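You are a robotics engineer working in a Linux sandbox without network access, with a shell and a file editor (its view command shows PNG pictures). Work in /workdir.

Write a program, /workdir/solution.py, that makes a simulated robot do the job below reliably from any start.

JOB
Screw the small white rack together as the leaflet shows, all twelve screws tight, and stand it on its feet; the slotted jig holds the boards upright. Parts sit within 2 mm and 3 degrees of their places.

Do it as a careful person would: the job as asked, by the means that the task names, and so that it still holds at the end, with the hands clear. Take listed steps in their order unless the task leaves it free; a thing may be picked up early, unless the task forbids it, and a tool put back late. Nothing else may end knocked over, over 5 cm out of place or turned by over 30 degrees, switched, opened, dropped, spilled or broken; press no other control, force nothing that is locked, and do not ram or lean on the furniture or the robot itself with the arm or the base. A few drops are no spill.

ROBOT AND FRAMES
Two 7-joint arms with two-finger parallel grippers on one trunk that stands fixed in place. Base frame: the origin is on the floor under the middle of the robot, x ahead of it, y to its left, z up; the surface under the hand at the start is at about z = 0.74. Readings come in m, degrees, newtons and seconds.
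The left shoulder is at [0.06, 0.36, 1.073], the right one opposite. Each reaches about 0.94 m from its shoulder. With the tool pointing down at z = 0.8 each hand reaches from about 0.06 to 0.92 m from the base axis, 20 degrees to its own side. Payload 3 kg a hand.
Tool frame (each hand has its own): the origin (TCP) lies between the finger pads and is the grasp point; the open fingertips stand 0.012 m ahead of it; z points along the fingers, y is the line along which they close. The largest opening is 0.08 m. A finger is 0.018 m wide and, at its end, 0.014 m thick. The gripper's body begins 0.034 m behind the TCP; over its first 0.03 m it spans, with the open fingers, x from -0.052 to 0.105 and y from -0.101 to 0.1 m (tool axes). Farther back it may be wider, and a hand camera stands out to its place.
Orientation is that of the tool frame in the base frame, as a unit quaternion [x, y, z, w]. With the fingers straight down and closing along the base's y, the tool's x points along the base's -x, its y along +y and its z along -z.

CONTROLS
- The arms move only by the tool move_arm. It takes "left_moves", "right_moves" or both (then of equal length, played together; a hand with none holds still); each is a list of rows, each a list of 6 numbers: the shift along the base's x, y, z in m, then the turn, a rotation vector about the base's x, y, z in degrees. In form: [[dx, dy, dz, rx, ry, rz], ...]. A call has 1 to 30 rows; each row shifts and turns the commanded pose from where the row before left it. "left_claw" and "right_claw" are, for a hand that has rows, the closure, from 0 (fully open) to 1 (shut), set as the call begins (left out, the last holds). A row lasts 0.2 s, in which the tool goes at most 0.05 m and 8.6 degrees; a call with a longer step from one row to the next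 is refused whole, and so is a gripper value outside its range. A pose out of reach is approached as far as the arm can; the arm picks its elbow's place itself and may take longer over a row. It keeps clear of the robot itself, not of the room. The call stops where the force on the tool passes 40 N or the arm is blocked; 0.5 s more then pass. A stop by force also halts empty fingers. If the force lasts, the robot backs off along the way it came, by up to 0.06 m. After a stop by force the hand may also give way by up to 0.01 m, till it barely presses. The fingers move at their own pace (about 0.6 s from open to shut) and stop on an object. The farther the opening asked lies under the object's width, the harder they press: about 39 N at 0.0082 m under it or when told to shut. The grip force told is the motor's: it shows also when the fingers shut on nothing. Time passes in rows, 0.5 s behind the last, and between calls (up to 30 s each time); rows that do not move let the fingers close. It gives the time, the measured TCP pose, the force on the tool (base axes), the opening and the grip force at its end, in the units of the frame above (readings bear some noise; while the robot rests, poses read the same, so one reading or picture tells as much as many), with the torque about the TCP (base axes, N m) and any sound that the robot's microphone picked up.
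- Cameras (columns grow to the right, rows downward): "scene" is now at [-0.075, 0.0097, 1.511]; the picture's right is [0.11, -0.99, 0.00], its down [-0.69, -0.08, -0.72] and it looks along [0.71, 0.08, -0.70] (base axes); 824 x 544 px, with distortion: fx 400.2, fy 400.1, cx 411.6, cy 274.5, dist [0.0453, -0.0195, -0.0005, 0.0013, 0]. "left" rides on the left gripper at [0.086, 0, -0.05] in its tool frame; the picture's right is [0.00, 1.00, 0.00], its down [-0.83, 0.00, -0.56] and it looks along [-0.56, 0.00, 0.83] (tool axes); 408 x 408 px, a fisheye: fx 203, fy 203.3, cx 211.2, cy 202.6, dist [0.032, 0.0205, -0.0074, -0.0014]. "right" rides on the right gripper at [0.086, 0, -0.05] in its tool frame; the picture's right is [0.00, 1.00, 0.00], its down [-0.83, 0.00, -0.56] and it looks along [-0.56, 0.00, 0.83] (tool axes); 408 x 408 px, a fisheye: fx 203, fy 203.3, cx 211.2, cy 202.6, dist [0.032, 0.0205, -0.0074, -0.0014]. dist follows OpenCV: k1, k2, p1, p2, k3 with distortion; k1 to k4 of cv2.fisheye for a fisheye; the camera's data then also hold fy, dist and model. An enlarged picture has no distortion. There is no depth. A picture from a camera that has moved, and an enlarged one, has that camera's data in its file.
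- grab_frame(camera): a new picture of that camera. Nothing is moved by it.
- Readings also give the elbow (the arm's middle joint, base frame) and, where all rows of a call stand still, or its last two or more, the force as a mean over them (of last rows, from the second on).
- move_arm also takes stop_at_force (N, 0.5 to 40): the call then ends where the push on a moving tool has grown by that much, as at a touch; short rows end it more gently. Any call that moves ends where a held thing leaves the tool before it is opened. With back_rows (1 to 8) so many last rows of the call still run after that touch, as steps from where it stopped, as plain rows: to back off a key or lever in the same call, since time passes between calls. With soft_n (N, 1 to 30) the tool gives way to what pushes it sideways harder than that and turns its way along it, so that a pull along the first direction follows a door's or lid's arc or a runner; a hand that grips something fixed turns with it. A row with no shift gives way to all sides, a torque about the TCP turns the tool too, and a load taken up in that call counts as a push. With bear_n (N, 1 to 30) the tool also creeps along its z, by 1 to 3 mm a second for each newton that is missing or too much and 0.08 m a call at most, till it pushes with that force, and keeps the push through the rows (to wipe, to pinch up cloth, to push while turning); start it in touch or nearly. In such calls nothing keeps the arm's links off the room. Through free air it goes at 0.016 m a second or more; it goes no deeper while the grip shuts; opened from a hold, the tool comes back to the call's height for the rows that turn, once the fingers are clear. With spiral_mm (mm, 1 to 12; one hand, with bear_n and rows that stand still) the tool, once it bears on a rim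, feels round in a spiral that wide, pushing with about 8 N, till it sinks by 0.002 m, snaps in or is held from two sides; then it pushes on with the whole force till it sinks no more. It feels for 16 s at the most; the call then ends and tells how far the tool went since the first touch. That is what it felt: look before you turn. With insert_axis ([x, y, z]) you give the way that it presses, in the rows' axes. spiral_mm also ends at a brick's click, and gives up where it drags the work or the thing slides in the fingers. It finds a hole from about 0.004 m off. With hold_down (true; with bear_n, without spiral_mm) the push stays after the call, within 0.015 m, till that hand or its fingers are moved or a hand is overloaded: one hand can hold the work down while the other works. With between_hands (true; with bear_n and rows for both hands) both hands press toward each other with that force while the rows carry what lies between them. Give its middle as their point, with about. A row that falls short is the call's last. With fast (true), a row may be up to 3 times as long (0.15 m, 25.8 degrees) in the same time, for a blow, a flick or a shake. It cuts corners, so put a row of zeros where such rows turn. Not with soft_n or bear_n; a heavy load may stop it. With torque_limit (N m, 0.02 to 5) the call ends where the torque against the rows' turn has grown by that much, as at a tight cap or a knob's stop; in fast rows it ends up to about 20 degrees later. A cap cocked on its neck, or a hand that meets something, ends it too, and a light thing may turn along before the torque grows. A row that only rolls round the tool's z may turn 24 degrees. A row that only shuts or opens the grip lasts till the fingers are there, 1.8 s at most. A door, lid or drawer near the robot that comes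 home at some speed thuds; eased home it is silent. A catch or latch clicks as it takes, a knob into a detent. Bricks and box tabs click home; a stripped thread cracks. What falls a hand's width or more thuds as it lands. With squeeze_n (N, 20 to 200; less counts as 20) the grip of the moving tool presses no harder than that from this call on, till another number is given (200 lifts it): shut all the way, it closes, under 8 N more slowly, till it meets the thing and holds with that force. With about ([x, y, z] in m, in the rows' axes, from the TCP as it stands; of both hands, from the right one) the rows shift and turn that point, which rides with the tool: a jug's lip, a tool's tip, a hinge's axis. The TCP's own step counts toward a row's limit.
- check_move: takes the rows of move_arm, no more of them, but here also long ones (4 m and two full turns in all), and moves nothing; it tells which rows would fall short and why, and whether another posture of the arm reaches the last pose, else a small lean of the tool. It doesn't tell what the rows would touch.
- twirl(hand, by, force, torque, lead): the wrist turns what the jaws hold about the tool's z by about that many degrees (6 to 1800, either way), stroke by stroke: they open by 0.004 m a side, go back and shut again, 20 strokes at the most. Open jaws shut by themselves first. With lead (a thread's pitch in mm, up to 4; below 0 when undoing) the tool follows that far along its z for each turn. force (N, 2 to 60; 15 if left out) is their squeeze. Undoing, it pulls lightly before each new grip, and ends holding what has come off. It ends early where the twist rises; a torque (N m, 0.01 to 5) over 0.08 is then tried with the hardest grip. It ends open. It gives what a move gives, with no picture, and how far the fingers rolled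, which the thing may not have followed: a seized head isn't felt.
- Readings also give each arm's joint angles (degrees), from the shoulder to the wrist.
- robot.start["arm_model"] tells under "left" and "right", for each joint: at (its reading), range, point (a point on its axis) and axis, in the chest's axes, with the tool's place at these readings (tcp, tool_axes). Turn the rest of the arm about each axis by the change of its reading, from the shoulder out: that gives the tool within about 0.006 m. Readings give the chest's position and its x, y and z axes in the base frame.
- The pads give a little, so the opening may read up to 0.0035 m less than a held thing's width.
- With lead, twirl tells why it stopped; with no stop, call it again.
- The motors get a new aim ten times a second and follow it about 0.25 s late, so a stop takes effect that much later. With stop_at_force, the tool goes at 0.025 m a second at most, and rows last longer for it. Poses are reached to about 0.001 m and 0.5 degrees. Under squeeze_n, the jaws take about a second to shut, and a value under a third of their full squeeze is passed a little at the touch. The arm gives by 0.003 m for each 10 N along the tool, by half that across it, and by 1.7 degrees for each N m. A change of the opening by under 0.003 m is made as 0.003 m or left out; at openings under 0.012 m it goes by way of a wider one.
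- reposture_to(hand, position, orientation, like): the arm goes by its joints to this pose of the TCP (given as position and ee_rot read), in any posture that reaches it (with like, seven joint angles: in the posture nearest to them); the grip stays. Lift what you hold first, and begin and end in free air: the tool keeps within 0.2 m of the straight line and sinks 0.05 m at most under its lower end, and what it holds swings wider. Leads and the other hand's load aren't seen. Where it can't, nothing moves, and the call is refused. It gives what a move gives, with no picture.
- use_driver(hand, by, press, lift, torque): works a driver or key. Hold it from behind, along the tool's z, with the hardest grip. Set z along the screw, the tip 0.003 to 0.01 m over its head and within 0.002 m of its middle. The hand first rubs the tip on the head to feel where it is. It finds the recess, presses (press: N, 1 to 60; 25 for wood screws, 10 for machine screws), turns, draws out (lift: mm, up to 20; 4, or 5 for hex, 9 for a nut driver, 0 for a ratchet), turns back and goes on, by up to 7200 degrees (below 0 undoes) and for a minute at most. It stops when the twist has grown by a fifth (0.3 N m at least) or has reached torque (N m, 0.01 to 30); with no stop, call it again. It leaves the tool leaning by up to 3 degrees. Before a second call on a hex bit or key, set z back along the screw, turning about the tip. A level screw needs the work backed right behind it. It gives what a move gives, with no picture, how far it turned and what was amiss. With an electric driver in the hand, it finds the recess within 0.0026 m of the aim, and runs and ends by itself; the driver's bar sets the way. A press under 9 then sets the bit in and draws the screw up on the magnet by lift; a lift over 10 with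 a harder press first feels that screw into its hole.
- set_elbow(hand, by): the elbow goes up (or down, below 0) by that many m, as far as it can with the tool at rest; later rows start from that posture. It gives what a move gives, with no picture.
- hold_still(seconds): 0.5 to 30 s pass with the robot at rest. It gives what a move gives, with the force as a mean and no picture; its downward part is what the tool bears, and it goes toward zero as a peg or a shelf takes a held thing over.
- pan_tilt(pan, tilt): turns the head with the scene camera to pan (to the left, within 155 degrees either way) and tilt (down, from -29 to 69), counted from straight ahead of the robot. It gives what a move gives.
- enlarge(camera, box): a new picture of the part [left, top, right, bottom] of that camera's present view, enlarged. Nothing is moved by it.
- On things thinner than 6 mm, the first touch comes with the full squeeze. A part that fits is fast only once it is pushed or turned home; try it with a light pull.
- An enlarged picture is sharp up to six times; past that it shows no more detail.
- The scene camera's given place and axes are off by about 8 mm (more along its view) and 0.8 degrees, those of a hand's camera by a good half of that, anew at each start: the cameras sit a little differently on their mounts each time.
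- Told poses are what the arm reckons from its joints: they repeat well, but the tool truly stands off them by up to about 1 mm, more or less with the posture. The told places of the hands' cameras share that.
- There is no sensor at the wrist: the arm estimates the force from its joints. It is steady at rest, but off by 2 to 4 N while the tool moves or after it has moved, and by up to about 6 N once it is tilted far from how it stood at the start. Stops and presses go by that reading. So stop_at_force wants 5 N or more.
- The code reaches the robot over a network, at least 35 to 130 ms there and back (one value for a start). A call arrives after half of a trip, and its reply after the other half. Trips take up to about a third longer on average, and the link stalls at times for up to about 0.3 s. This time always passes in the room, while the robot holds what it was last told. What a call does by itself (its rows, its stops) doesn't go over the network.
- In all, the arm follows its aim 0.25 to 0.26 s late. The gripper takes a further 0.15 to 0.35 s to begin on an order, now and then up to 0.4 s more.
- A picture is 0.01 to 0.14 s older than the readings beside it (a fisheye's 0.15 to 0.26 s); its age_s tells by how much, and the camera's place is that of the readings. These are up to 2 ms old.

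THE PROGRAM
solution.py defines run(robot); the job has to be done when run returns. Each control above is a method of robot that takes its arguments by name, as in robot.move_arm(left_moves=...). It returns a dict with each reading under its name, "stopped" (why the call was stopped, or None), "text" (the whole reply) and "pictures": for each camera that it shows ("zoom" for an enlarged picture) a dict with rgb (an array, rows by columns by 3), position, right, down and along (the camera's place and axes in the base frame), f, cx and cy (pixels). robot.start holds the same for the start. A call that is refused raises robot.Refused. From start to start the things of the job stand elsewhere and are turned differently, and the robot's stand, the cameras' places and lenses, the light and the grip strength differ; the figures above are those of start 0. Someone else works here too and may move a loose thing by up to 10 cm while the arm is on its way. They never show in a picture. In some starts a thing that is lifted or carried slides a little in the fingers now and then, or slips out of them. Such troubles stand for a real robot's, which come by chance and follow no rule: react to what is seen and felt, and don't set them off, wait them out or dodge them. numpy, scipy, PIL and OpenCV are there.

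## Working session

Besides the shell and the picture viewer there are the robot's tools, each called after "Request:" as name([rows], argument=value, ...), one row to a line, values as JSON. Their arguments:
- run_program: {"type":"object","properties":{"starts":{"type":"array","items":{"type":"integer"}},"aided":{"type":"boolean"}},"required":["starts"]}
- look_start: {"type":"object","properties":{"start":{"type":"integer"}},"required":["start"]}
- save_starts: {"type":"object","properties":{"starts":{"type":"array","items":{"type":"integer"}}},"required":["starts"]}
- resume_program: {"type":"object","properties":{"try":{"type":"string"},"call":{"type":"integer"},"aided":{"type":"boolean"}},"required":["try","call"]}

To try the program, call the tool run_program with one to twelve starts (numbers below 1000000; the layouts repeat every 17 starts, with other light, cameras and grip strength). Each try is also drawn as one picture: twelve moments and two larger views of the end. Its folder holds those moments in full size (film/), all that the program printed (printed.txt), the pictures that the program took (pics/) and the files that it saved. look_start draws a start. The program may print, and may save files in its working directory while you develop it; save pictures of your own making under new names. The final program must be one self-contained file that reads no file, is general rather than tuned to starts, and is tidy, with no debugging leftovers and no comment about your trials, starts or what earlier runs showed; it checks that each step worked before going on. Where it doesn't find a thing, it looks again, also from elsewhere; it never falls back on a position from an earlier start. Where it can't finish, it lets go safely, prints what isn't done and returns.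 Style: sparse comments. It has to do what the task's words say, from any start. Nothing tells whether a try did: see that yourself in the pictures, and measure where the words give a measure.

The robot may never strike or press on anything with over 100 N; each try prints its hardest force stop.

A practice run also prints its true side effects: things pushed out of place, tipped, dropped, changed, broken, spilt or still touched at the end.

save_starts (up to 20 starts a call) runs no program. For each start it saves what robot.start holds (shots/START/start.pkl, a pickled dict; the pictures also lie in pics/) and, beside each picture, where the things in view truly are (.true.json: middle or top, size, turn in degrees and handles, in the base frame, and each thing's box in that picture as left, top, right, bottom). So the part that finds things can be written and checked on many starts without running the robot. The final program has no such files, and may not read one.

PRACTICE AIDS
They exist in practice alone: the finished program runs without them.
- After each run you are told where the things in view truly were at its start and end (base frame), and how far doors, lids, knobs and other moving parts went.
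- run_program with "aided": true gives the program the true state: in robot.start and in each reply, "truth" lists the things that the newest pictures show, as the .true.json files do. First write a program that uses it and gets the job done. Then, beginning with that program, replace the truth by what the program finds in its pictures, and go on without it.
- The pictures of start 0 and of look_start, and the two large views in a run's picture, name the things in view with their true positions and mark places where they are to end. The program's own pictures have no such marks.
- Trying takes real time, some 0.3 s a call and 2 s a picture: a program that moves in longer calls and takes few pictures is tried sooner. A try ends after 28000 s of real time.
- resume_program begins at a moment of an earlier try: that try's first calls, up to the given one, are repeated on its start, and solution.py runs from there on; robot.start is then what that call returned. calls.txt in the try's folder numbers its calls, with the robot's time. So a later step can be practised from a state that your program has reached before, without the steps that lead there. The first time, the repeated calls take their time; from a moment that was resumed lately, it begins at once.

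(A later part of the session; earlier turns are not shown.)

```bash
cd /workdir; cat src/h_parts.py src/h_tool.py src/j_driving.py
```

```text
# ---------------------------------------------------------------- frames, jig and boards

def frame_grips():
    """Tool poses on a lying frame with the width they meet, the best first."""
    places = [(0, 0, 90, 0.016), (0.04, 0.0555, 0, THICK), (0.04, -0.0555, 0, THICK)]
    for (u, v, yaw, width), tilt, side, roll in itertools.product(places, (10, 25, 35), (0, 180), (0, 180)):
        R = attitude(yaw + side, tilt, roll)
        yield Pose((u, v, reach_down(R) - 0.012), R), width


BOARD_GRIP = Pose((-0.01, 0, BOARD_WIDTH / 2 - 0.013), attitude(0, 10))
UPRIGHT = spin(Y * 90) @ spin(X * 180)


class Joiner(Workshop):
    """Handles the frames, the jig and the boards."""

    def choose(self, arm, thing, grips, goals):
        """A grip that serves both where the thing is and at one of the goals."""
        boxes = self.others(thing)
        for (grip, width), goal in itertools.product(grips, goals):
            if all(self.room(arm, [pose @ grip + Z * 0.04, pose @ grip], boxes, width + 0.014) > 0.001
                   for pose in (thing.pose, goal)):
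                return grip, width, goal
        raise Trouble(f'no grip on the {thing.shape.name} is within reach')

    def grasp(self, arm, thing, grip, width, hover=0.04, free=LEVEL):
        """Hover over the grip, look once more, go down and shut the fingers."""
        self.travel(arm, thing.pose @ grip + Z * hover, width=width + 0.014, rest=2)
        before = thing.pose
        if not self.fit(thing, self.glance(arm, thing), free) or before.apart(thing.pose)[0] > 0.01:
            raise Trouble(f'the {thing.shape.name} is not where it was')
        goal = thing.pose @ grip
        arm.move(goal + Z * 0.014, step=0.02)
        arm.move(goal, step=0.005, stop_at_force=12)
        arm.take(thing, width)

    def set_down(self, arm, goal, width, hover=0.03):
        tool = arm.carrying(goal)
        self.travel(arm, tool + Z * hover)
        arm.move(tool + Z * 0.008, step=0.015)
        arm.move(tool - Z * 0.002, step=0.003, feel=True, stop_at_force=8)
        arm.release(width)
        arm.back_off(Z * 0.04)

    def inspect_frame(self, frame):
        """Measure a frame and see which way its round corner lies."""
        self.sight(self.left, frame, FROM_ABOVE, FREE)
        self.take_stance(self.left, frame.pose.p - X * 0.12 * abs(frame.pose.R[0, 0]), FROM_ABOVE)
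        ends = [self.left.look(frame.pose(rectangle((u - 0.05, u + 0.05), (-0.08, 0.08))[:, 0])) for u in (-0.145, 0.145)]
        frame.shape, frame.pose = identify_frame(ends, frame.pose)

    def clear_work_place(self):
        """Lay the first frame on the second."""
        arm, (first, second) = self.left, self.frames
        if not arm.held:
            for frame in (second, first):
                self.inspect_frame(frame)
            if first.shape is second.shape:
                raise Trouble('the frames do not look like a pair')
            goals = [second.pose @ Pose((0.02, 0, THICK), spin(Z * turn)) @ Pose(-X * 0.02) for turn in (0, 180)]
            grip, width, self.pile = self.choose(arm, first, frame_grips(), goals)
            self.grasp(arm, first, grip, width)
        arm.move(arm.aim + Z * 0.03, step=0.015)
        self.set_down(arm, self.pile, arm.width + 0.014)
        self.park(arm)

    def fetch_jig(self):
        """Drag the jig to the work place with the open fingertips on its top."""
        arm, jig, goal = self.left, self.jig, self.work_place
        for attempt in range(4):
            self.sight(arm, jig, (0, 25, 5, 0.26, 0), FLAT, OPEN)
            self.jig_home = self.jig_home or jig.pose
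            distance, angle = jig.pose.apart(goal)
            if distance < 0.012 and angle < 5:
                return self.park(arm)
            R = attitude(0, 30)
            grip = Pose((-0.01, 0, reach_down(R)), R)
            self.travel(arm, jig.pose @ grip + Z * 0.025)
            arm.move(jig.pose @ grip, step=0.008)
            press = dict(bear_n=26, insert_axis=[0, 0, -1], feel=True)
            arm.move(rest=4, **press)
            arm.move(goal @ grip + unit(goal.p - jig.pose.p) * 0.005, step=0.008, turn=1.5, **press)
            arm.back_off(Z * 0.04)
            jig.pose = goal
        raise Trouble('the jig does not slide')

    def in_slot(self, slot):
        return self.jig.pose @ Pose((0, slot * PITCH, BOARD_LENGTH / 2 - SLOT_DEPTH), UPRIGHT)

    def insert_board(self, board, slot):
        arm, foot = self.left, X * BOARD_LENGTH / 2
        if arm.held:
            self.park(arm)
            self.sight(self.right, self.jig, FROM_ABOVE, FLAT)
            self.park(self.right)
        else:
            self.sight(arm, board, FROM_ABOVE, FLAT)
            self.grasp(arm, board, BOARD_GRIP, THICK, free=FLAT)
            arm.move(arm.aim + Z * 0.045, step=0.015)
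        self.travel(arm, arm.carrying(self.in_slot(slot)) + Z * (SLOT_DEPTH + 0.008), rest=2)
        for _ in range(4):
            if not self.fit(self.jig, self.glance(arm, self.jig), FLAT):
                raise Trouble('the jig is not where it was')
            self.check_grip(arm, FREE[[0, 1, 2, 4, 5]])
            seat = arm.carrying(self.in_slot(slot))
            arm.settle(seat + Z * (SLOT_DEPTH + 0.004), arm.grip(foot))
            arm.move(arm.aim - Z * (SLOT_DEPTH + 0.007), step=0.005, feel=True, stop_at_force=8)
            self.note('left', arm.told.p - seat.p)
            if arm.told.p[2] > seat.p[2] + 0.003:
                arm.move(rest=3, feel=True, bear_n=10, spiral_mm=3, insert_axis=[0, 0, -1])
                self.note('spiral', arm.told.p - seat.p)
            if arm.told.p[2] < seat.p[2] + 0.003:
                break
            arm.back_off(Z * (seat.p[2] + SLOT_DEPTH + 0.008 - arm.told.p[2]), step=0.008, rest=2)
        else:
            raise Trouble('the board does not go into its slot')
        arm.release(0.034)
        arm.back_off(self.jig.pose.R @ [-0.05, 0, 0.01], step=0.02)
        board.pose = self.in_slot(slot)

    def stand_boards(self):
        for board, slot in zip(self.boards, (-1, 0, 1)):
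            self.persist(self.insert_board, board, slot)
        self.shelves = Thing(SHELVES, self.jig.pose @ Pose.flat(0, 0, BOARD_LENGTH - SLOT_DEPTH, 90))
        self.things = [thing for thing in self.things if thing not in self.boards] + [self.shelves]

    def find_holes(self, thing):
        """Where the six holes of the standing boards or of a frame on them are, seen from close above."""
        views = self.sight(self.left, thing, FROM_CLOSE, FLAT, OPEN)
        places = thing.pose(HOLES)
        for k, place in enumerate(places):
            pixel = find_hole(views[k // 2], Pose(place), thing.shape.radius, 0.002)
            if pixel is not None:
                places[k] = views[k // 2].hit(pixel, place)
        self.note('holes at', (thing.pose.local(places) - HOLES)[:, :2].ravel() * 1e3)
        return places

    def lay_frame(self, frame):
        """Lay the frame on the boards with its holes over their pilot holes."""
        arm, shelves = self.left, self.shelves
        if arm.held:
            self.set_down(arm, self.pile, arm.width + 0.014)
        pilots = self.find_holes(shelves)
        goal = shelves.pose + Z * THICK
        grip, width, _ = self.choose(arm, frame, frame_grips(), [goal])
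        # The arm's small errors depend on its posture, so the boards are sighted from where the frame will be held.
        self.travel(arm, goal @ grip + Z * 0.01, rest=2)
        aim = refine(SHELVES, self.glance(arm, shelves), shelves.pose, FLAT, (0.004, 0.002), hole_marks)
        self.note('aim', aim[1:], (aim[0].p - shelves.pose.p) * 1e3, aim[0].yaw - shelves.pose.yaw)
        aim = aim[0] + Z * THICK
        self.sight(arm, frame, FROM_ABOVE, FREE)
        self.pile = frame.pose
        for attempt in range(3):
            self.grasp(arm, frame, grip, width, free=FREE)
            if attempt:
                arm.move(arm.aim + Z * 0.004, step=0.004, rest=2)
            else:
                arm.move(arm.aim + Z * 0.03, step=0.015)
                self.travel(arm, arm.carrying(aim) + Z * 0.02, rest=2)
            self.check_grip(arm, FREE)
            arm.move(arm.carrying(aim) + Z * 0.003, step=0.008, rest=2)
            arm.settle(arm.carrying(aim) + Z * 0.003, arm.grip.p, 3)
            arm.move(arm.aim - Z * 0.003, step=0.002, rest=1)
            arm.release(width + 0.012)
            arm.back_off(Z * 0.03, step=0.01)
            frame.pose = goal
            self.misses = (pilots - self.find_holes(frame)) * [1, 1, 0]
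            self.note('misses', self.misses[:, :2].ravel() * 1e3)
            if np.linalg.norm((goal(HOLES) - frame.pose(HOLES))[:, :2], axis=1).max() < 0.0011:
                break
        self.frame, self.loose, self.tight = frame, [], []


# ---------------------------------------------------------------- the electric driver

DRIVER_GRIP = Pose((0, 0, 0.198), attitude(0, 35))
PAST_DRIVER = (0, 35, -20, 0.38, 0)
DOWN = dict(insert_axis=[0, 0, -1], feel=True)


class Toolkeeper(Joiner):
    """Takes the electric driver, aims it and puts it back."""

    def check_holder(self):
        self.sight(self.right, self.holder, PAST_DRIVER, FLAT)
        self.hand_driver.pose = self.holder.pose

    def take_driver(self):
        arm, driver = self.right, self.driver
        if arm.held is not driver:
            self.check_holder()
            driver.pose = self.holder.pose @ Pose(DRIVER_HOLE)
            goal = driver.pose @ DRIVER_GRIP
            self.travel(arm, goal - goal.R[:, 2] * 0.06, width=0.066)
            arm.move(goal, step=0.01, stop_at_force=10)
            arm.settle(goal, tries=1)
            arm.take(driver, 0.042, squeeze_n=200)
        arm.move(arm.aim + Z * (self.table + STAND + 0.013 - self.bit()[2]), step=0.008, stop_at_force=20)

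    def return_driver(self):
        arm = self.right
        self.check_holder()
        seat = arm.carrying(self.holder.pose @ Pose(DRIVER_HOLE))
        self.travel(arm, seat + Z * (STAND + 0.004), margin=0.005, rest=2)
        arm.settle(seat + Z * (STAND - PLATE + 0.003), arm.grip.p)
        self.note('down', arm.move(seat - Z * 0.002, step=0.004, feel=True, stop_at_force=8), (arm.told.p - seat.p) * 1e3, arm.force)
        if arm.told.p[2] > seat.p[2] + 0.01:
            arm.move(rest=3, bear_n=7, spiral_mm=4, **DOWN)
            self.note('spiral', (arm.told.p - seat.p) * 1e3)
        if arm.told.p[2] > seat.p[2] + 0.01:
            arm.back_off(Z * (seat.p[2] + STAND + 0.01 - arm.told.p[2]), step=0.008)
            raise Trouble('the driver does not go into its stand')
        arm.release(0.066)
        arm.back_off(-seat.R[:, 2] * 0.06, step=0.015)

    def bit(self):
        return self.right.told(self.right.grip.p)

    def aim_bit(self, place):
        arm = self.right
        arm.settle(Pose.holding(arm.grip.p, place, arm.aim.R), arm.grip.p)

    def upright_over(self, place, height, clear):
        """The tool pose that holds the upright thing with its origin so high over a place, turned to be in reach."""
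        arm, boxes = self.right, self.obstacles() + self.left.body()
        bearing = heading(place - arm.links.shoulder)
        for yaw in bearing + np.array([-15, -5, -25, 5, -35, 15]):
            pose = arm.carrying(Pose.flat(*(place + Z * height), yaw))
            if (self.room(arm, [pose + level(bearing) * 0.008], Boxes()) > 0
                    and arm.hand(pose - Z * clear, load=False).gap(boxes) > 0.004):
                return pose
        raise Trouble('the place is out of reach')


# ---------------------------------------------------------------- driving screws

RECESS = 0.0033
AROUND = [(0, 0), (-1, 0), (1, 0), (0, 1), (0, -1), (-1.4, 1.2), (1.4, -1.2), (1.4, 1.2), (-1.4, -1.2)]


HOLE_RIM, HEAD_RIM = (COUNTERSINK, 3, 115), (HEAD_RADIUS, 65, 180)


def rim_marks(view, disc, pose, reach, cover):
    """Marks on a dark disc, given as its radius and the span of angles from the camera's side that are free."""
    near = heading(pose.local(view.pose.p))
    spokes = np.array([level(near + sign * angle) for angle in range(*disc[1:], 6) for sign in (-1, 1)])
    return trace(view, pose, spokes * disc[0], np.cross(Z, spokes), reach, cover, dark=True)


def find_rim(views, place, disc):
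    pose, share, _ = refine(disc, views, Pose(place), FREE[:len(views) + 1], (0.003, 0.0015, 0.0006), rim_marks)
    return pose.p if share > 0.65 else None


def find_stud(views, hole):
    """Where a hole and the head of the screw in it are, as the second of two views shows them."""
    places = [find_rim([view], hole, HOLE_RIM) for view in views]
    if any(place is None for place in places):
        raise Trouble('the hole is not where it was')
    views[0].pose += places[1] - places[0]
    for height in (0.0145, 0.009, 0.003):
        head = find_rim(views, places[1] + Z * height, HEAD_RIM)
        if head is not None and np.linalg.norm((head - places[1])[:2]) < 0.0035:
            return places[1], head
    raise Trouble('no screw shows in the hole')


class Driller(Fitter):
    """Works the electric driver."""

    def around(self, step):
        yaw = self.driver.pose.yaw
        return [(level(yaw) * along + level(yaw + 90) * across) * step for along, across in AROUND]

    def look_at_stud(self, index, sides=(0.07, 0)):
        arm, views = self.right, []
        if self.frame_moved:
            self.sight(arm, self.frame, PAST_DRIVER, FLAT)
        self.frame_moved, expected = True, self.frame.pose(HOLES[index])
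        hover = self.upright_over(expected, PROUD + 0.014, 0.035)
        for side in sides:
            self.travel(arm, hover - hover.R[:, 1] * side, margin=0.005, rest=2)
            views.append(arm.look(expected + STUD.grown(0.01).corners()))
        hole, head = find_stud(views, expected)
        self.note('stud', index, (hole - expected) * 1e3, (head - hole) * 1e3)
        self.frame_moved, self.frame.pose = False, self.frame.pose + (hole - expected) / 2
        return hole, head

    def seat_bit(self, head):
        arm = self.right
        for offset in self.around(0.0015):
            arm.move(arm.aim + (head + offset + Z * 0.003 - self.bit()), step=0.008, rest=2)
            self.aim_bit(head + offset + Z * 0.003)
            arm.move(arm.aim - Z * 0.006, step=0.002, rest=5, bear_n=5, **DOWN)
            depth = head[2] - self.bit()[2]
            self.note('seat', (self.bit() - head) * 1e3, arm.force)
            if 0.45 * RECESS < depth < RECESS + 0.005:
                return
            arm.back_off(Z * (depth + 0.003), step=0.003)
        raise Trouble('the bit does not find the recess')

    def start_screw(self, pilot):
        """Hang a screw that stands beside its pilot hole over it by the bit's magnet, and press till it bites."""
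        arm, start = self.right, self.bit()[2]
        for offset in self.around(0.0013):
            arm.back_off(Z * 0.004, step=0.002, rest=2)
            self.aim_bit(np.r_[pilot[:2], start + 0.001] + offset)
            arm.move(arm.aim - Z * 0.002, arm.aim - Z * 0.004 - level(self.driver.pose.yaw) * 0.001, step=0.001)
            arm.move(rest=10, bear_n=12, **DOWN)
            self.note('pressed', (self.bit() - pilot) * 1e3, arm.force)
            if self.bit()[2] < start - 0.002:
                return
        arm.back_off(Z * 0.008, step=0.002)
        raise Trouble('the screw does not bite')

    def run_driver(self, depth):
        """Press on the seated driver, which starts it, till it stalls; gives the tool's pose then."""
        arm = self.right
        arm.move(arm.aim - Z * depth, step=0.0006, bear_n=24, **DOWN)
        for _ in range(8):
            last = self.bit()[2]
            arm.move(rest=8, bear_n=28, **DOWN)
            self.note('run', (self.bit()[2] - self.frame.pose.p[2]) * 1e3, arm.force, arm.reading('wrist_torque'))
            if self.bit()[2] > last - 0.0003:
                break
        stalled = arm.told
        arm.back_off(Z * 0.012, step=0.004)
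        arm.move(arm.aim + Z * 0.022)
        return stalled

    def drive(self, index):
        """Drive a screw till the driver stalls with its head flush."""
        arm, (hole, head) = self.right, self.look_at_stud(index)
        proud = head[2] - hole[2]
        if proud < 0.005 and index not in self.begun:
            self.loose.remove(index)
            self.used, self.counted = self.used - 1, False
            return
        self.seat_bit(head)
        if proud > PROUD - 0.0015:
            self.start_screw(hole + self.misses[index] * (not self.tight))
        self.begun.add(index)
        stalled = self.run_driver(min(proud, PROUD - 0.003))
        slip = hole - Z * RECESS - stalled(arm.grip.p)
        hole, head = self.look_at_stud(index, (0, 0.07))
        if head[2] > hole[2] + 0.0015:
            raise Trouble('the screw does not go home')
        arm.grip += (slip * [0.5, 0.5, 1]) @ stalled.R
        self.loose.remove(index)
        self.tight.append(index)

    def screw_frame(self):
        """Fix the frame that lies on the boards, from the bottom board to the top one."""
        self.begun = set()
        for _ in range(4):
            for index in sorted(range(len(HOLES)), key=lambda k: self.frame.pose(HOLES[k]) @ [0.3, 1, 0]):
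                if index not in self.loose + self.tight:
                    self.persist(self.set_screw, index, tries=8)
            self.park(self.left)
            self.persist(self.take_driver)
            for index in sorted(self.loose):
                self.persist(self.drive, index)
                if index not in self.tight:
                    break
            self.persist(self.return_driver)
            if len(self.tight) == len(HOLES):
                return
        raise Trouble('screws keep falling out of their holes')
```

```bash
cd /workdir; sed -n 1,260p src/i_screws.py
```

```text
# ---------------------------------------------------------------- handling screws

HEAD = np.array([0, 0, -0.0006])
PROUD = SCREW_LENGTH - THICK
CARRY_TILT, HOVER, APEX, FAIR = 25, 0.03, 0.053, 8
LANES = [(x, y, BLOCK) for ys in ((0.012, -0.05), (-0.019, -0.078)) for x in (-0.079, -0.122, -0.036) for y in ys]
LANDINGS = [(0, 0.008, 0.008), (1, 0.021, 0.008), (3, 0.006, 0.006), (3, 0.024, 0.006)]
STUD = Boxes([(-0.005, 0.005), (-0.005, 0.005), (0, PROUD)])
RACK_SPACE = Boxes([(-0.075, 0.07), (-0.16, 0.19), (-JIG_HEIGHT, 0.16)])


def tiles(arm, pose, half, size=0.19):
    """Close pictures that cover a rectangle."""
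    xs, ys = (np.linspace(-h, h, 1 + int(np.ceil(2 * h / size))) for h in half)
    return [arm.look(pose(rectangle(x, y)[:, 0]), 6) for x in zip(xs, xs[1:]) for y in zip(ys, ys[1:])]


def stands(screw):
    return screw.R[2, 2] > 0.9


def lying(head, yaw):
    return Pose(head, spin(Z * yaw) @ spin(-Y * 90))


def rolled(screw, degrees):
    """A lying screw rolls like a cone, round a point beyond its tip."""
    return screw.turned(spin(Z * degrees), screw(-Z * APEX))


def pinches(screw, holder, direct, boxes, limit):
    """Tool poses that take a screw, as (cost, pose, opening), the best first.

    The fingertips stand on a floor, and the pads swing a lying screw into line as they shut.
    A direct pinch is one by the head, with the tip pointing away from the camera."""
    way = heading(-screw.R[:, 2])
    if stands(screw):
        return [(abs(yaw) / 90, Pose.holding(Z * 0.005, screw(HEAD), attitude(yaw, tilt)), 0.015)
                for yaw in sorted(range(-90, 91, 15), key=abs) for tilt in (20, 15)]
    spine = screw(np.linspace(HEAD, TIP, 31))
    radii = np.interp(np.arange(31), [0, 3], [HEAD_RADIUS, SHANK_RADIUS])
    found = []
    for yaw, tilt in itertools.product(way + np.arange(-12, 13, 6) if direct else holder.yaw + np.arange(0, 360, 7.5),
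                                       (0, 5, -6, 8, 12, -12, 15)):
        R, slope, skew = attitude(yaw, tilt), np.sin(np.radians(tilt)), abs(wrap(yaw - way, 180))
        slant = min(skew / (12 if direct else 35), 1.8) ** 2 + (tilt / 14) ** 2
        if slant > limit or HAND.at(Pose.holding(Z * 0.008, spine[12], R)).gap(boxes) < -0.016:
            continue
        along, y, _ = (spine @ attitude(yaw)).T
        for k, offset in itertools.product([0] if direct else [0, 10, 17, 23], (0, -0.003, 0.003, -0.0055, 0.0055, -0.0075, 0.0075)):
            x = along - along[k] + offset
            between = np.nonzero(abs(x) < 0.0105 + radii)[0]
            for floor in holder.p[2] + np.array([0, PLATE, BLOCK]):
                bites = spine[:, 2] - floor - 0.009 * abs(slope) + np.clip(x, -0.009, 0.009) * slope
                if not (0.002 if direct else 0.0005) < bites[k] < 0.012:
                    continue
                low, high = (y - radii)[between].min(), (y + radii)[between].max()
                cost = (slant + (offset / 0.004) ** 2 + 2.5 * (k > 0)
                        + 3 * (abs(x[[0, -1]]).max() < 0.012) + max(0, 2 - bites[k] / 0.001)
                        + skew / 45 * np.clip(1 - bites[between[[0, -1]]].min() / 0.0007, 0, 3))
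                pad = np.array([offset, y[k] - (low + high) / 2, FINGERTIP - bites[k]])
                found.append((cost, Pose.holding(pad, spine[k], R), max(high - low + 0.005, 0.013)))
    return sorted(found, key=lambda pinch: pinch[0])


class Picker(Toolkeeper):
    """Finds the screws and picks them up."""

    def __init__(self, robot):
        super().__init__(robot)
        self.used, self.scans, self.counted, self.failures, self.raked = 0, 0, False, [], []

    @property
    def screws(self):
        return [thing for thing in self.things if thing.shape is SCREW]

    def obstacles(self, without=()):
        return sum((STUD.at(self.frame.pose @ Pose(HOLES[k])) for k in self.loose), super().obstacles(without))

    def floor_at(self, point):
        floor = self.table
        for thing in (self.holder, self.jig):
            boxes = thing.shape.solid
            under = (abs(thing.pose.local(point) - boxes.c) < boxes.h)[:, :2].all(1)
            floor = np.max(thing.pose.p[2] + (boxes.c + boxes.h)[under, 2], initial=floor)
        return floor

    def rest(self, pose, within=0.003):
        """A lying screw's pose with its ends put on the floor under them, where they nearly are."""
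        ends = [end + Z * (gap if abs(gap := self.floor_at(end) + height - end[2]) < within else 0)
                for end, height in ((pose.p, HEAD_RADIUS), (pose(TIP), SHANK_RADIUS))]
        return screw_at(*ends)

    def failed_at(self, pose):
        return sum(np.linalg.norm(tool(Z * FINGERTIP) - pose(TIP / 3)) < 0.018 for tool in self.failures)

    def count_screws(self, views, areas):
        holder, cover = self.holder.pose, self.others(*self.screws).grown([0.0012, 0.0012, -0.001])
        found = [Pose(head) for head in holder(HOLDER.holes) + Z * (PLATE + SCREW_LENGTH - BLOCK)
                 if head_shows(views, head, cover) > 0.75]
        fits = [fit_screw(views, pose, cover) for area in areas for pose, _ in lying_screws(views, *area, cover)]
        for pose, score in sorted(fits, key=lambda fit: 0.05 * self.failed_at(fit[0]) - fit[1]):
            lowest = min(end[2] - self.floor_at(end) for end in (pose.p, pose(TIP)))
            if score > 0.68 and -0.003 < lowest < 0.007 and all(overlap(pose, other) < 0.5 for other in found):
                found.append(self.rest(pose))
        return [Thing(SCREW, pose) for pose in found[:2 * len(HOLES) - self.used]]

    def scan_holder(self):
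        """Find the holder and the screws that are not in the rack yet, each time from somewhat other places."""
        arm, holder, views = self.right, self.holder, []
        shift, self.scans = (0, 0.03, -0.03)[self.scans % 3], self.scans + 1
        for ahead, sideways in ((-0.03, 0.15), (0.04, 0.03), (-0.03, -0.15)):
            if self.take_stance(arm, holder.pose([ahead + shift, sideways - shift, 0]), (0, 15, -1, 0.31, 0)):
                views += tiles(arm, holder.pose @ Pose(-X * 0.025), (0.19, 0.18))
        if not self.fit(holder, views, reach=0.008):
            self.sight(arm, holder, FROM_ABOVE)
            raise Trouble('the screw holder is not where it was')
        self.hand_driver.pose, self.driver.pose = holder.pose, holder.pose @ Pose(DRIVER_HOLE)
        areas = [(holder.pose.p + Z * height, half)
                 for height, half in ((0, (0.24, 0.24)), (PLATE, (0.15, 0.1)), (BLOCK, (0.15, 0.1)))]
        screws = self.count_screws(views, areas)
        if len(screws) < max(len(self.screws), 1):
            middle = self.work_place.at_height(self.table) + X * 0.1
            for ahead, sideways in itertools.product((-0.1, 0.12), (-0.15, 0.12)):
                if self.take_stance(arm, middle([ahead, sideways + shift, 0]), (0, 15, -1, 0.42, 0)):
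                    views += tiles(arm, middle + [ahead, sideways, 0], (0.15, 0.18))
            screws = self.count_screws(views, areas + [(middle.p, (0.22, 0.3)), (self.jig.pose.p, (0.07, 0.14))])
        self.things = [thing for thing in self.things if thing.shape is not SCREW] + screws
        self.note('screws', len(screws), [(*holder.pose.local(s.pose.p).round(3), round(heading(-s.pose.R[:, 2]))) for s in screws])
        self.counted = True

    def update_screws(self):
        """After a mishap, put down what the fingers still hold and count the screws anew."""
        arm = self.right
        if arm.held is self.driver:
            self.return_driver()
        if not self.counted:
            arm.held = None
            if arm.aim.p[2] < self.table + 0.06:
                arm.back_off(Z * 0.03, step=0.012)
            if 0.001 < arm.width < 0.04 and arm.reading('finger_force') > 5:
                self.lay_out(attitude(0, -25), 0.016)
        if not self.counted or not self.screws:
            self.scan_holder()

    def plan_pinch(self, screw, direct, more=Boxes(), limit=40):
        """The cheapest pinch, where a tight place and each like pinch that has failed add to the cost; or None."""
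        arm, walls = self.right, self.others(*self.screws) + more
        close = walls.near(screw.pose.p, 0.2)
        neighbours = sum((thing.solid for thing in self.screws if thing is not screw), Boxes())
        best, limit = None, min(limit, 3.5) if direct else limit
        for cost, pose, opening in pinches(screw.pose, self.holder.pose, direct, close, limit):
            if cost >= limit:
                break
            gap = fingers(opening).at(pose + Z * 0.003).gap(close)
            if gap < 0.0003 or (gap := min(gap, HAND.at(pose).gap(close) - 0.0015)) < 0.0003:
                continue
            jaws = Boxes([(-0.009, 0.009), (-opening / 2 - 0.015, opening / 2 + 0.015), (0, FINGERTIP)]).at(pose)
            cost += max(0, 0.002 - gap) / 0.0007 + 4 * np.clip(1 - jaws.gap(neighbours) / 0.0015, 0, 2)
            cost += sum(1 + 5 * (distance < 0.004 and angle < 10) for distance, angle in map(pose.apart, self.failures)
                        if distance < 0.03)
            column = [pose.back(HOVER) + Z * z for z in np.arange(0, 0.2, 0.015)]
            if (cost < limit and sum((arm.hand(above, opening, False) for above in column), Boxes()).gap(walls) > 0.003
                    and self.room(arm, [pose + Z * 0.003, *column[::5]], walls, opening) > 0):
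                best, limit = (cost, pose, opening), cost
        return best

    def spot(self, screw, half):
        """Measure a screw from where the hand is, searching so far around."""
        arm, pose, upright = self.right, screw.pose, stands(screw.pose)
        view = arm.look(screw.corners(half * np.array([1, 1, 0.7])))
        cover = self.others(screw).grown([0.001, 0.001, -0.0005]) + arm.hand(view.tool)
        floor = np.r_[pose.p[:2], self.floor_at(pose(TIP / 3))]
        guesses = [(pose, 0.7)] + [(self.rest(other), 0) for other, _ in lying_screws([view], floor, half, cover) if not upright]
        fits = [fit_screw([view], guess, cover, freedom(guess, (X, Y), [] if upright else [Z]), unseen=unseen)
                for guess, unseen in guesses]
        fits = [fit for fit in fits if all(overlap(fit[0], other.pose) < 0.5 for other in self.screws if other is not screw)]
        found, score = max(fits, key=lambda fit: fit[1] - 5 * fit[0].apart(pose)[0], default=(pose, 0))
        self.note('spot', round(score, 2), (found.p - pose.p) * 1e3, round(heading(-found.R[:, 2]) - heading(-pose.R[:, 2])))
        if score < 0.5:
            raise Trouble('the screw is not where it was')
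        screw.pose = found

    def pinch(self, screw, pose, opening):
        """Take the screw and lift it."""
        arm, before, upright = self.right, screw.pose, stands(screw.pose)
        self.counted = False
        self.failures.append(pose)
        self.note('pinch', (pose.local(before([[0, 0, 0], TIP])) * 1e3).round().tolist(), round(heading(-pose.R[:, 0])))
        up = Z if upright else -pose.R[:, 2]
        self.travel(arm, pose + up * HOVER, width=opening, margin=0.003, rest=2)
        self.spot(screw, 0.012)
        fitted = screw.pose
        if max(np.linalg.norm(fitted(end) - before(end)) for end in (HEAD, TIP / 2)) > 0.004:
            self.settled()
            raise Trouble('the screw has rolled')
        pose = pose + (fitted.p - before.p) * [1, 1, 0]
        arm.move(pose + up * 0.006, step=0.012, rest=2)
        arm.settle(pose + up * 0.006, Z * FINGERTIP, 1)
        arm.move(arm.aim - up * (0.006 if upright else 0.011), step=0.003, feel=True, stop_at_force=6)
        self.note('down', (arm.told.p - pose.p) * 1e3)
        arm.move(width=0, squeeze_n=20, feel=True)
        tool = arm.told
        arm.back_off(up * (HOVER + 0.012 * upright), step=0.012)
        self.note('width', arm.width)
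        if arm.width < 0.001:
            raise Trouble('the fingers missed the screw')
        depths = np.linspace(0, SCREW_LENGTH, 31)
        spine = tool.local(fitted(-Z * depths[:, None]))
        if arm.width > 0.012:
            k, way = 15, heading(-fitted.R[:, 2])
        else:
            k = 0 if arm.width > 0.0045 else abs(spine[:, 0]).argmin()
            way = heading(tool.R[:, 0] * np.sign(spine[-1, 0] - spine[0, 0]))
        held = tool(spine[k] * [1, 0, 1])
        screw.pose = Pose.flat(*held, heading(-tool.R[:, 0])) if upright else lying(held - level(way) * depths[k], way)
        arm.held, arm.grip, arm.held_width = screw, tool.inverse() @ screw.pose, arm.width

    def settled(self):
        """The last pinch has done no harm, and all screws are accounted for."""
        self.failures.pop()
        self.counted = True

    def let_go_of_screw(self, width):
        self.right.release(width)
        self.right.back_off(Z * 0.03, step=0.012)

    def lay_out(self, R, drop=0.0):
        """Put the pinched screw on a free lane of the block; R is the attitude that points it away from the robot."""
        arm, holder, boxes = self.right, self.holder.pose, self.obstacles()
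        screw, head, width = arm.held, arm.grip.p if arm.held else Z * FINGERTIP, arm.width + 0.009
        others = sum((thing.solid for thing in self.screws if thing is not screw), Boxes())
        for turn, lane in itertools.product((0, 180), LANES):
            place = lying(holder(lane) + Z * HEAD_RADIUS, holder.yaw + turn)
            turned = spin(Z * (holder.yaw + turn)) @ R
            pose = Pose.holding(head, place.p, turned).at_height(self.table + BLOCK + reach_down(turned))
            if (SCREW.solid.at(place).gap(others) > 0.008 and fingers(width).at(pose).gap(others) > 0.001
                    and self.room(arm, [pose + Z * z for z in (0.01, 0.03)], boxes, width) > 0.002):
                break
        else:
            raise Trouble('there is no room for the screw on the holder')
        self.travel(arm, pose + Z * (0.025 + drop), margin=0.005)
        arm.move(pose + Z * max(drop, 0.005), step=0.012)
        if not drop:
            arm.move(pose - Z * 0.004, step=0.003, feel=True, stop_at_force=6)
        self.let_go_of_screw(width)
        return self.rest(place)

    def put_aside(self, screw):
        """Lay the pinched screw where it can be pinched directly."""
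        screw.pose = self.lay_out(lying(0 * X, 0).R @ self.right.grip.R.T)
        self.spot(screw, 0.03)
        self.note('laid')
        self.settled()

    def strokes(self, screw):
        """Ways to roll a screw or shove its head with the driver's bit, as (cost, the driver's path, the screw's pose then)."""
        walls, start = self.others(self.driver, *self.screws), screw.pose
```

```bash
cd /workdir; sed -n 261,500p src/i_screws.py; cat src/k_rack.py; cat dev/rec.py
```

```text
        neighbours = sum((thing.solid for thing in self.screws if thing is not screw), Boxes())
        gear = DRIVER.solid + self.right.hand(DRIVER_GRIP, 0.042, load=False)
        leeway = min(0.003, SCREW.solid.at(start + Z * 0.005).gap(walls) - 1e-4)
        for sign, (cost, depth, landing) in itertools.product((1, -1), LANDINGS):
            path, height = [], start(-Z * depth)[2] - 0.0022
            for angle, behind in [(0, landing)] + [(angle, 0.0046) for angle in range(6, 80, 6)]:
                end = rolled(start, sign * angle)
                bit = rolled(end, -sign * np.degrees(behind / (APEX - depth)))(-Z * depth)
                height = height if angle else max(height, self.floor_at(bit) + 0.0008)
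                path.append(Pose.flat(*bit[:2], height, self.holder.pose.yaw))
                if (gear.at(path[-1] + Z * 0.003).gap(walls) < 0 or SCREW.solid.at(end + Z * 0.005).gap(walls) < leeway
                        or self.right.links.easy(path[-1] @ DRIVER_GRIP) is None
                        or not angle and (DRIVER.solid.at(path[0]).gap(neighbours) < -0.001 or height > bit[2])):
                    break
                cost += 0.05 + 1.5 * (angle > 0 and SCREW.solid.at(end).gap(neighbours) < 0.001)
                if angle and angle % 12 == 0:
                    yield cost, list(path), self.rest(end, 0.1)
        for turn, aside in itertools.product((-15, 15), (0, 0.001)):
            way = level(heading(-start.R[:, 2]) + turn)
            first = start.p + start.R[:, 2] * 0.007 + np.cross(Z, way) * aside * np.sign(turn) - Z * 0.0025
            path = [Pose.flat(*(first + way * far), self.holder.pose.yaw) for far in np.arange(0, 0.045, 0.004)]
            if all(gear.at(pose + Z * 0.003).gap(walls) > -0.0005 for pose in path):
                yield 14 + 500 * aside, path, self.rest(start + way * 0.025, 0.1)

    def plan_stroke(self, screw):
        """The stroke after which a screw is easiest to pinch, if that beats pinching it now."""
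        plan = self.plan_pinch(screw, False)
        start, best, limit = screw.pose, None, plan[0] - 1 if plan else 60
        for cost, path, end in sorted(self.strokes(screw), key=lambda stroke: stroke[0]):
            screw.pose = end
            cost += 4 * sum(path[0].apart(done)[0] < 0.004 for done in self.raked)
            plan = self.plan_pinch(screw, False, limit=min(limit - cost, 20))
            cost += plan[0] if plan else 40 - len(path)
            if cost < limit:
                best, limit = (cost, path, end), cost
        screw.pose = start
        return best

    def rake(self, screws):
        """Roll screws out of corners with the driver's bit; tells whether any could be."""
        arm, paths = self.right, []
        for screw in screws:
            if not stands(screw.pose) and (stroke := self.plan_stroke(screw)):
                self.note('stroke', round(stroke[0], 1), len(stroke[1]), self.holder.pose.local(screw.pose.p).round(3))
                paths.append(stroke[1])
                screw.pose, self.counted = stroke[2], False
        if not paths:
            return False
        self.raked += [path[0] for path in paths]
        self.persist(self.take_driver)
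        try:
            for path in paths:
                path = [arm.carrying(pose) for pose in path]
                self.travel(arm, path[0] + Z * 0.03, margin=0.003)
                arm.move(path[0] + Z * 0.008, step=0.012, rest=2)
                arm.settle(path[0] + Z * 0.008, arm.grip.p, 1)
                slip = arm.aim.p - path[0].p - Z * 0.008
                if not arm.move(arm.aim - Z * 0.008, step=0.003, feel=True, stop_at_force=6):
                    self.note('raked', arm.move(*(Pose(pose.p + slip, arm.aim.R) for pose in path[1:]), step=0.002, feel=True, stop_at_force=8))
                arm.back_off(Z * 0.03, step=0.012)
        finally:
            self.persist(self.return_driver)
        return True

    def cheapest(self, screws, direct, limit):
        """The screw that is easiest to pinch, with the tool's pose and the opening; or None."""
        best = None
        for screw in sorted(screws, key=lambda screw: -screw.pose.p[2]):
            if limit > 0.5 and (plan := self.plan_pinch(screw, direct, limit=limit)):
                best, limit = (screw, *plan[1:]), plan[0]
        if best:
            self.note('cost', direct, round(limit, 1), self.holder.pose.local(best[0].pose.p).round(3))
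        return best

    def free_up(self, screws, insist=True):
        """Move one of the screws, or one in their way, to a lane, or else roll them; tells whether anything was done."""
        near = [other for other in self.screws if other in screws or other.pose.p[2] < self.table + BLOCK
                and any(other.solid.gap(screw.solid) < 0.02 for screw in screws)]
        plan = self.cheapest(screws, False, FAIR / 2) or self.cheapest(near, False, FAIR)
        if insist and not plan:
            if len(self.raked) < 24 and self.rake(screws):
                return True
            plan = self.cheapest(screws, False, 25)
        if plan:
            self.pinch(*plan)
            self.put_aside(plan[0])
        return bool(plan)

    def gather_screws(self):
        """Take away the screws that the rack would keep the hand from."""
        rack = RACK_SPACE.at(self.work_place) + JIG.solid.at(self.jig_home or self.jig.pose)
        for _ in range(16):
            self.update_screws()
            awkward = [screw for screw in self.screws if self.holder.pose.local(screw.pose(TIP / 2))[1] > -0.02
                       and self.failed_at(screw.pose) < 5 and not self.plan_pinch(screw, True, rack)]
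            if not self.free_up(awkward, self.jig_home is not None):
                break
        self.park(self.right)

    def pivot(self):
        """Swing the pinched screw upright by drawing it over an edge of the holder's block."""
        arm, holder, head = self.right, self.holder.pose, self.right.grip.p
        for x, y, turn in ((-0.1375, 0, 0), (-0.1375, -0.045, 0), (-0.1375, 0.045, 0), (-0.0925, -0.09, 90)):
            edge, yaw = holder([x, y, BLOCK]), holder.yaw + turn
            path = [Pose.holding(head, edge - level(yaw) * back + Z * up, attitude(yaw, tilt)) for back, up, tilt in (
                (0.032, 0.008, -33), (0.022, 0.01, -33), (0.014, 0.017, -33), (0.002, 0.021, -33), (0.002, 0.021, CARRY_TILT))]
            if all(arm.links.easy(pose) is not None and arm.hand(pose, load=False).gap(self.obstacles()) > 0.002 for pose in path):
                break
        else:
            raise Trouble('no edge of the holder is free')
        self.travel(arm, path[0] + Z * 0.025, margin=0.004)
        arm.raise_elbow()
        arm.move(path[0], step=0.012)
        arm.move(*path[1:], step=0.004, turn=6, about=head)
        arm.move(arm.aim + Z * 0.025 - level(yaw) * 0.004, step=0.012)
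        arm.grip = Pose(head, attitude(0, CARRY_TILT).T)
        self.note('pivoted', arm.joints)

    def take_screw(self):
        """Bring a screw upright into the right hand."""
        for _ in range(8):
            self.update_screws()
            if plan := self.cheapest(self.screws, True, 3.5):
                screw, upright = plan[0], stands(plan[0].pose)
                laid_out = screw.pose.p[2] > self.table + BLOCK
                self.pinch(*plan)
                if (0.005 if laid_out else 0.0063) < self.right.width < 0.0085:
                    if not upright:
                        self.pivot()
                    return screw
                if upright:
                    raise Trouble('the screw is not held by its head')
                self.put_aside(screw)
            elif not self.free_up(self.screws):
                self.counted = False
                break
        raise Trouble('no screw is within reach')


# ---------------------------------------------------------------- setting screws

class Fitter(Picker):
    """Stands the screws in their holes."""

    def __init__(self, robot):
        super().__init__(robot)
        self.frame_moved = False

    def watch(self, point):
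        """Put the left camera where it sees the point from the side."""
        arm = self.left
        for yaw, tilt, distance in itertools.product((-80, -65), (35, 25, 45), (0.34, 0.42)):
            pose = viewpoint(point, yaw, tilt, 70 - tilt, distance)
            if self.room(arm, [pose], self.obstacles() + self.right.body(), OPEN) > 0.02:
                if arm.aim.apart(pose)[0] > 0.005:
                    self.travel(arm, pose, OPEN, 0.015, rest=2)
                return
        raise Trouble('the left camera cannot get a side view')

    def views_of_hole(self, hole, points):
        """Pictures from both hands, shifted so that they show the hole at its place, and their shifts."""
        views, shifts = [arm.look(points) for arm in (self.right, self.left)], []
        for view in views:
            pixel = find_hole(view, Pose(hole), COUNTERSINK, 0.008)
            if pixel is None:
                self.frame_moved = True
                raise Trouble('the hole is not where it was')
            ray = view.rays(pixel)
            shifts.append(np.cross(ray, np.cross(hole - view.pose.p, ray)))
            view.pose = view.pose + shifts[-1]
        self.note('shifts', np.ravel(shifts) * 1e3)
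        return views, shifts

    def straighten(self, R, hole):
        """The attitude that holds the screw as upright as there is room for, and how deep it can then go."""
        arm, boxes = self.right, self.obstacles()
        lean = spin_of(spin_between(R @ arm.grip.R[:, 2], Z))
        for left, depth in ((0, 0.013), (0, 0.01), (4, 0.009), (8, 0.008)):
            turned = spin(lean * max(0, 1 - left / (np.linalg.norm(lean) + 1e-9))) @ R
            pose = Pose.holding(arm.grip(TIP), hole - Z * depth, turned)
            if arm.hand(pose, 0.016, False).gap(boxes) > 0.001 and arm.links.easy(pose, 1) is not None:
                return turned, depth
        raise Trouble('the screw does not hang upright')

    def set_screw(self, index):
        """Stand a screw in a hole of the frame."""
        if self.frame_moved:
            self.update_screws()
            self.park(self.right)
            self.sight(self.left, self.frame, FROM_ABOVE, FLAT)
            self.frame_moved = False
        arm, hole = self.right, self.frame.pose(HOLES[index])
        self.watch(self.frame.pose(HOLES[index] * X))
        screw = self.take_screw()
        self.watch(self.frame.pose(HOLES[index] * X))
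        self.travel(arm, self.upright_over(hole, SCREW_LENGTH + 0.02, 0.033), margin=0.005)
        arm.move(arm.aim - Z * 0.012, step=0.008, rest=2)
        for _ in range(3):
            views, shifts = self.views_of_hole(hole, np.vstack([screw.corners(0.005), hole - Z * 0.008]))
            tool = views[0].tool + shifts[0]
            pose, score = fit_screw(views, tool @ arm.grip, arm.hand(tool, load=False),
                                    reaches=(0.005, 0.0025, 0.0012, 0.0008), unseen=0.7)
            self.note('in hand', round(score, 2), (pose.p - (tool @ arm.grip).p) * 1e3, spin_of(pose.R @ (tool @ arm.grip).R.T))
            if score < 0.55:
                raise Trouble('the screw is not in the fingers')
            arm.grip = tool.inverse() @ pose
            tip = arm.grip(TIP)
            R, deepest = self.straighten(tool.R, hole)
            arm.settle(Pose.holding(tip, hole - shifts[0] + Z * 0.003, R), tip)
            arm.move(arm.aim - Z * (0.003 + deepest), step=0.003, feel=True, stop_at_force=7)
            depth = hole[2] - shifts[0][2] - arm.told(tip)[2]
            self.note('in', depth * 1e3, deepest)
            if depth > 0.65 * deepest:
                break
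            arm.back_off(Z * (depth + 0.008), step=0.005, rest=2)
        else:
            raise Trouble('the screw does not go into its hole')
        self.let_go_of_screw(0.016)
        self.things.remove(screw)
        self.loose.append(index)
        self.used += 1
        self.settled()


# ---------------------------------------------------------------- turning the rack

RACK_GRIP = Pose((0.026 - BOARD_WIDTH / 2, 0, -0.124), attitude(0, 90, 180))
UNDERSIDE = Pose((0, 0, -THICK - BOARD_LENGTH), spin(X * 180))
FOOT = 0.135


class Builder(Driller):
    """Turns the rack over and stands it up."""

    def take_rack(self, frames):
        """Grip the middle board by its near edge. The rack has the axes of its upper frame."""
        arm, top = self.left, self.frame
        self.park(self.right)
        self.sight(arm, top, FROM_ABOVE, FLAT, OPEN)
        self.shelves.pose = top.pose - Z * THICK
        if not self.jig_free:
            self.jig.pose = Pose.flat(*top.pose.p[:2], self.jig.pose.p[2], top.pose.yaw - 90)
        boards = SHELVES.solid.at(Pose(-Z * THICK))
        solid = boards + top.shape.solid
        if len(frames) > 1:
            solid += frames[0].shape.solid.at(UNDERSIDE @ Pose(Z * THICK))
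        rack = Thing(Shape('rack', solid, edges=boards.edges()), top.pose)

        def grip():
            return facing(rack.pose @ Pose(R=spin(Z * 90)), 0) @ RACK_GRIP

        self.travel(arm, grip() - X * 0.1, rest=2)
        view = arm.look(rack.pose(boards.corners()))
        cover = self.others(self.shelves, *frames) + arm.hand(view.tool)
        seen, share, count = refine(rack.shape, [view], rack.pose, cover=cover)
        self.note('rack', share, count, (seen.p - rack.pose.p) * 1e3, seen.yaw - rack.pose.yaw)
        if share < 0.3 or seen.apart(rack.pose)[0] > 0.006:
            raise Trouble('the rack is not where it was')
        arm.move(grip() - X * 0.045, width=0.05)
        arm.move(grip(), step=0.005, stop_at_force=12)
        arm.take(rack, THICK, squeeze_n=200)
        self.things = [thing for thing in self.things if thing not in (self.shelves, *frames)] + [rack]

    def return_jig(self):
        """Push the jig home by the rack that stands in it, and lift the rack out."""
        arm, jig, home = self.left, self.jig, self.jig_home
        if not self.jig_free:
            in_hand = jig.pose.inverse() @ arm.aim
            for short in (0.005, 0.015, 0.025, 0.035):
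                goal = Pose(home.p - X * short, jig.pose.R)
                way = arm.aim.toward(goal @ in_hand, 0.02, 8)
                if self.room(arm, way + [way[-1] + Z * 0.05], Boxes(), start=arm.joints) > 0:
                    break
            try:
                arm.move(way[-1], step=0.008)
            finally:
                jig.pose = arm.told @ in_hand.inverse()
            self.note('pushed', jig.pose.p - home.p, arm.force)
            arm.move(arm.aim - X * 0.001, arm.aim + Z * (SLOT_DEPTH + 0.02), step=0.005)
            self.note('lifted', arm.force, arm.reading('wrist_torque'))
            self.jig_free = True

    def turn_rack(self, goal, way):
        """Roll the held rack about the fingers, the given way round, set it down at the goal and let go."""
        arm, rack = self.left, self.left.held
        tool = arm.carrying(goal)
        above = tool.at_height(self.table + 0.205)
        left = wrap(spin_of(tool.R @ arm.aim.R.T)[0] - 100 * way) + 100 * way
        arm.move(arm.aim + Z * 0.02, step=0.008)
        arm.move(above.turned(spin(-X * left)), step=0.015)
        self.note('above', arm.force, arm.reading('wrist_torque'))
        arm.move(above.turned(spin(-X * left / 2)), above, turn=5)
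        self.note('turned', arm.force, arm.reading('wrist_torque'), arm.joints)
        arm.move(tool + Z * 0.012, step=0.012)
        self.note('down', arm.move(tool - Z * 0.002, step=0.002, feel=True, stop_at_force=16), (arm.told.p - tool.p) * 1e3, arm.force)
        if arm.told.p[2] > tool.p[2] + 0.008:
            arm.back_off(Z * 0.02, step=0.008)
            raise Trouble('the rack does not come down on the table')
        arm.release(0.04)
        arm.back_off(-X * 0.1, step=0.015)
        rack.pose = goal

    def flip_rack(self):
        """Lay the rack on its first frame, with the boards' free ends up."""
        first, arm = self.frames[0], self.left
        if not arm.held:
            self.take_rack([first])
        rack = arm.held
        self.return_jig()
        x, y, _ = self.work_place.p
        self.turn_rack(Pose((x - 0.005, y + 0.02, self.table), spin(X * 180) @ spin(Z * 90)), 1)
        first.pose, self.shelves.pose = rack.pose, rack.pose @ UNDERSIDE
        self.things = [thing for thing in self.things if thing is not rack] + [first, self.shelves]

    def stand_rack(self):
        if not self.left.held:
            self.take_rack(self.frames)
        x, y, _ = self.work_place.p
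        self.turn_rack(Pose((x + 0.005, y + 0.1, self.table + FOOT), spin(-X * 90) @ spin(-Z * 90)), -1)

    def check_rack(self):
        rack = self.things[-1]
        self.clear_view()
        shape = Shape('rack', rack.shape.solid, edges=rack.shape.solid.edges())
        pose, share, count = refine(shape, [self.scene(rack.corners())], rack.pose, reaches=(0.01, 0.005, 0.003))
        self.note('standing', share, count, (pose.p - rack.pose.p) * 1e3)
        if share < 0.4:
            raise Trouble('the rack is not seen on its feet')

    def let_go(self, arm):
        """Put down what the hand holds and take it away."""
        if arm.held is self.driver:
            with contextlib.suppress(Trouble):
                self.return_driver()
        if arm.held:
            arm.move(arm.aim - Z * (arm.held.corners(0.005)[:, 2].max() - self.table), step=0.005, feel=True, stop_at_force=12)
            arm.release(min(arm.width + 0.02, OPEN))
            arm.back_off(-arm.aim.R[:, 2] * 0.06, step=0.015)
        self.park(arm)

    def steps(self):
        """The job's steps, each with the number of tries that it gets."""
        return [('find the parts', self.calibrate_cameras, 2),
                ('find the parts', self.take_stock, 3),
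                ('clear the work place', self.clear_work_place, 4),
                ('clear the work place', self.gather_screws, 10),
                ('fetch the jig', self.fetch_jig, 4),
                ('lay out the screws', self.gather_screws, 12),
                ('stand the boards in the jig', self.stand_boards, 1),
                ('lay the first frame on them', lambda: self.lay_frame(self.frames[0]), 4),
                ('screw it down', self.screw_frame, 1),
                ('turn the rack over and put the jig back', self.flip_rack, 4),
                ('lay the second frame on the boards', lambda: self.lay_frame(self.frames[1]), 4),
                ('screw that down', self.screw_frame, 1),
                ('stand the rack on its feet', self.stand_rack, 4),
                ('see that it stands', self.check_rack, 2)]


def run(robot):
    builder = Builder(robot)
    steps = builder.steps()
    for number, (_, step, tries) in enumerate(steps):
        try:
            builder.persist(step, tries=tries)
        except Exception as trouble:
            for arm in (builder.right, builder.left):
                    builder.let_go(arm)
            print(f'Stopped: {trouble}. Not done:', '; '.join(dict.fromkeys(name for name, *_ in steps[number:])))
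            return
    print('The rack is screwed together and stands on its feet.')

import pickle,time,io,sys,types,base64,zlib,traceback
np.set_printoptions(precision=4,suppress=True,linewidth=170)
class Recorder:
    """dev only: keeps pictures, with tags, and truth"""
    def __init__(s,robot,n=0): s.r=robot; s.start=robot.start; s.Refused=robot.Refused; s.log=[]; s.tag=''; s.truth=[]; s.n=n; s.job=None
    def __getattr__(s,name):
        def f(**k):
            s.n+=1
            r=getattr(s.r,name)(**k)
            if 'truth' in r: s.truth=r['truth']
            s.last=r
            if name=='enlarge' and s.job is not None:
                j=s.job; s.log.append(dict(tag=s.tag,cam=k['camera'],n=s.n,truth=r.get('truth'),t=j.state['t'],
                    mount=(j.scene_fix if k['camera']=='scene' else getattr(j,k['camera']).mount).__dict__,
                    things=[(t.shape.name,t.pose.p,t.pose.R) for t in j.things],width={a.side:a.width for a in(j.left,j.right)}))
            return r
        return f
def _named():
    d={k:v for k,v in globals().items() if isinstance(v,(type,Shape)) and not k.startswith('_') and (isinstance(v,Shape) or v.__module__==Pose.__module__)}
    d.update({'FRAMES0':FRAMES[0],'FRAMES1':FRAMES[1]}); return d
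class _P(pickle.Pickler):
    def persistent_id(s,o):
        if isinstance(o,Recorder): return 'rec'
        return s.ids.get(id(o))
def checkpoint(job,name):
    f=io.BytesIO(); p=_P(f,2); p.ids={id(v):k for k,v in _named().items()}
    state,lens=job.state,job.lens
    job.state={k:v for k,v in state.items() if k!='pictures'}
    job.lens={c:{k:(v.shape if k=='rgb' else v) for k,v in l.items()} for c,l in lens.items()}
    p.dump((job.robot.n,job)); job.state,job.lens=state,lens
    open(f'ck_{name}.pkl','wb').write(f.getvalue()); job.note('CK',name); savelog(job)
def savelog(job): pickle.dump(job.robot.log,open('log.pkl','wb'))
def restore(robot,data):
    rec=Recorder(robot); d=_named()
    class U(pickle.Unpickler):
        def persistent_load(s,k): return rec if k=='rec' else d[k]
    rec.n,job=U(io.BytesIO(data)).load(); rec.job=job
    for l in job.lens.values(): l['rgb']=np.zeros(l['rgb'],np.uint8)
    return job
def fresh(robot,cls):
    rec=Recorder(robot); rec.job=cls(rec); return rec.job
def tru(job,word):
    for t in job.robot.truth:
        if word in t['name'] and 'size' in t: print('   T',t['name'],t['centre'],t['yaw'],t['tilt'])
def guarded(job,f):
    try: f()
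    except Exception: traceback.print_exc(limit=-4,file=sys.stdout)
    savelog(job)
def trn(job,word,near,r=0.03):
    for t in job.robot.truth:
        if word in t['name'] and 'size' in t and np.linalg.norm(np.array(t['centre'])-near)<r: print('   T',t['name'],t['centre'],'tilt',t['tilt'])
def _note(self,*words):
    with open('notes.txt','a') as f: print(f'{self.state["t"]:6.1f} #{self.robot.n}',*words,file=f)
Bench.note=_note
```

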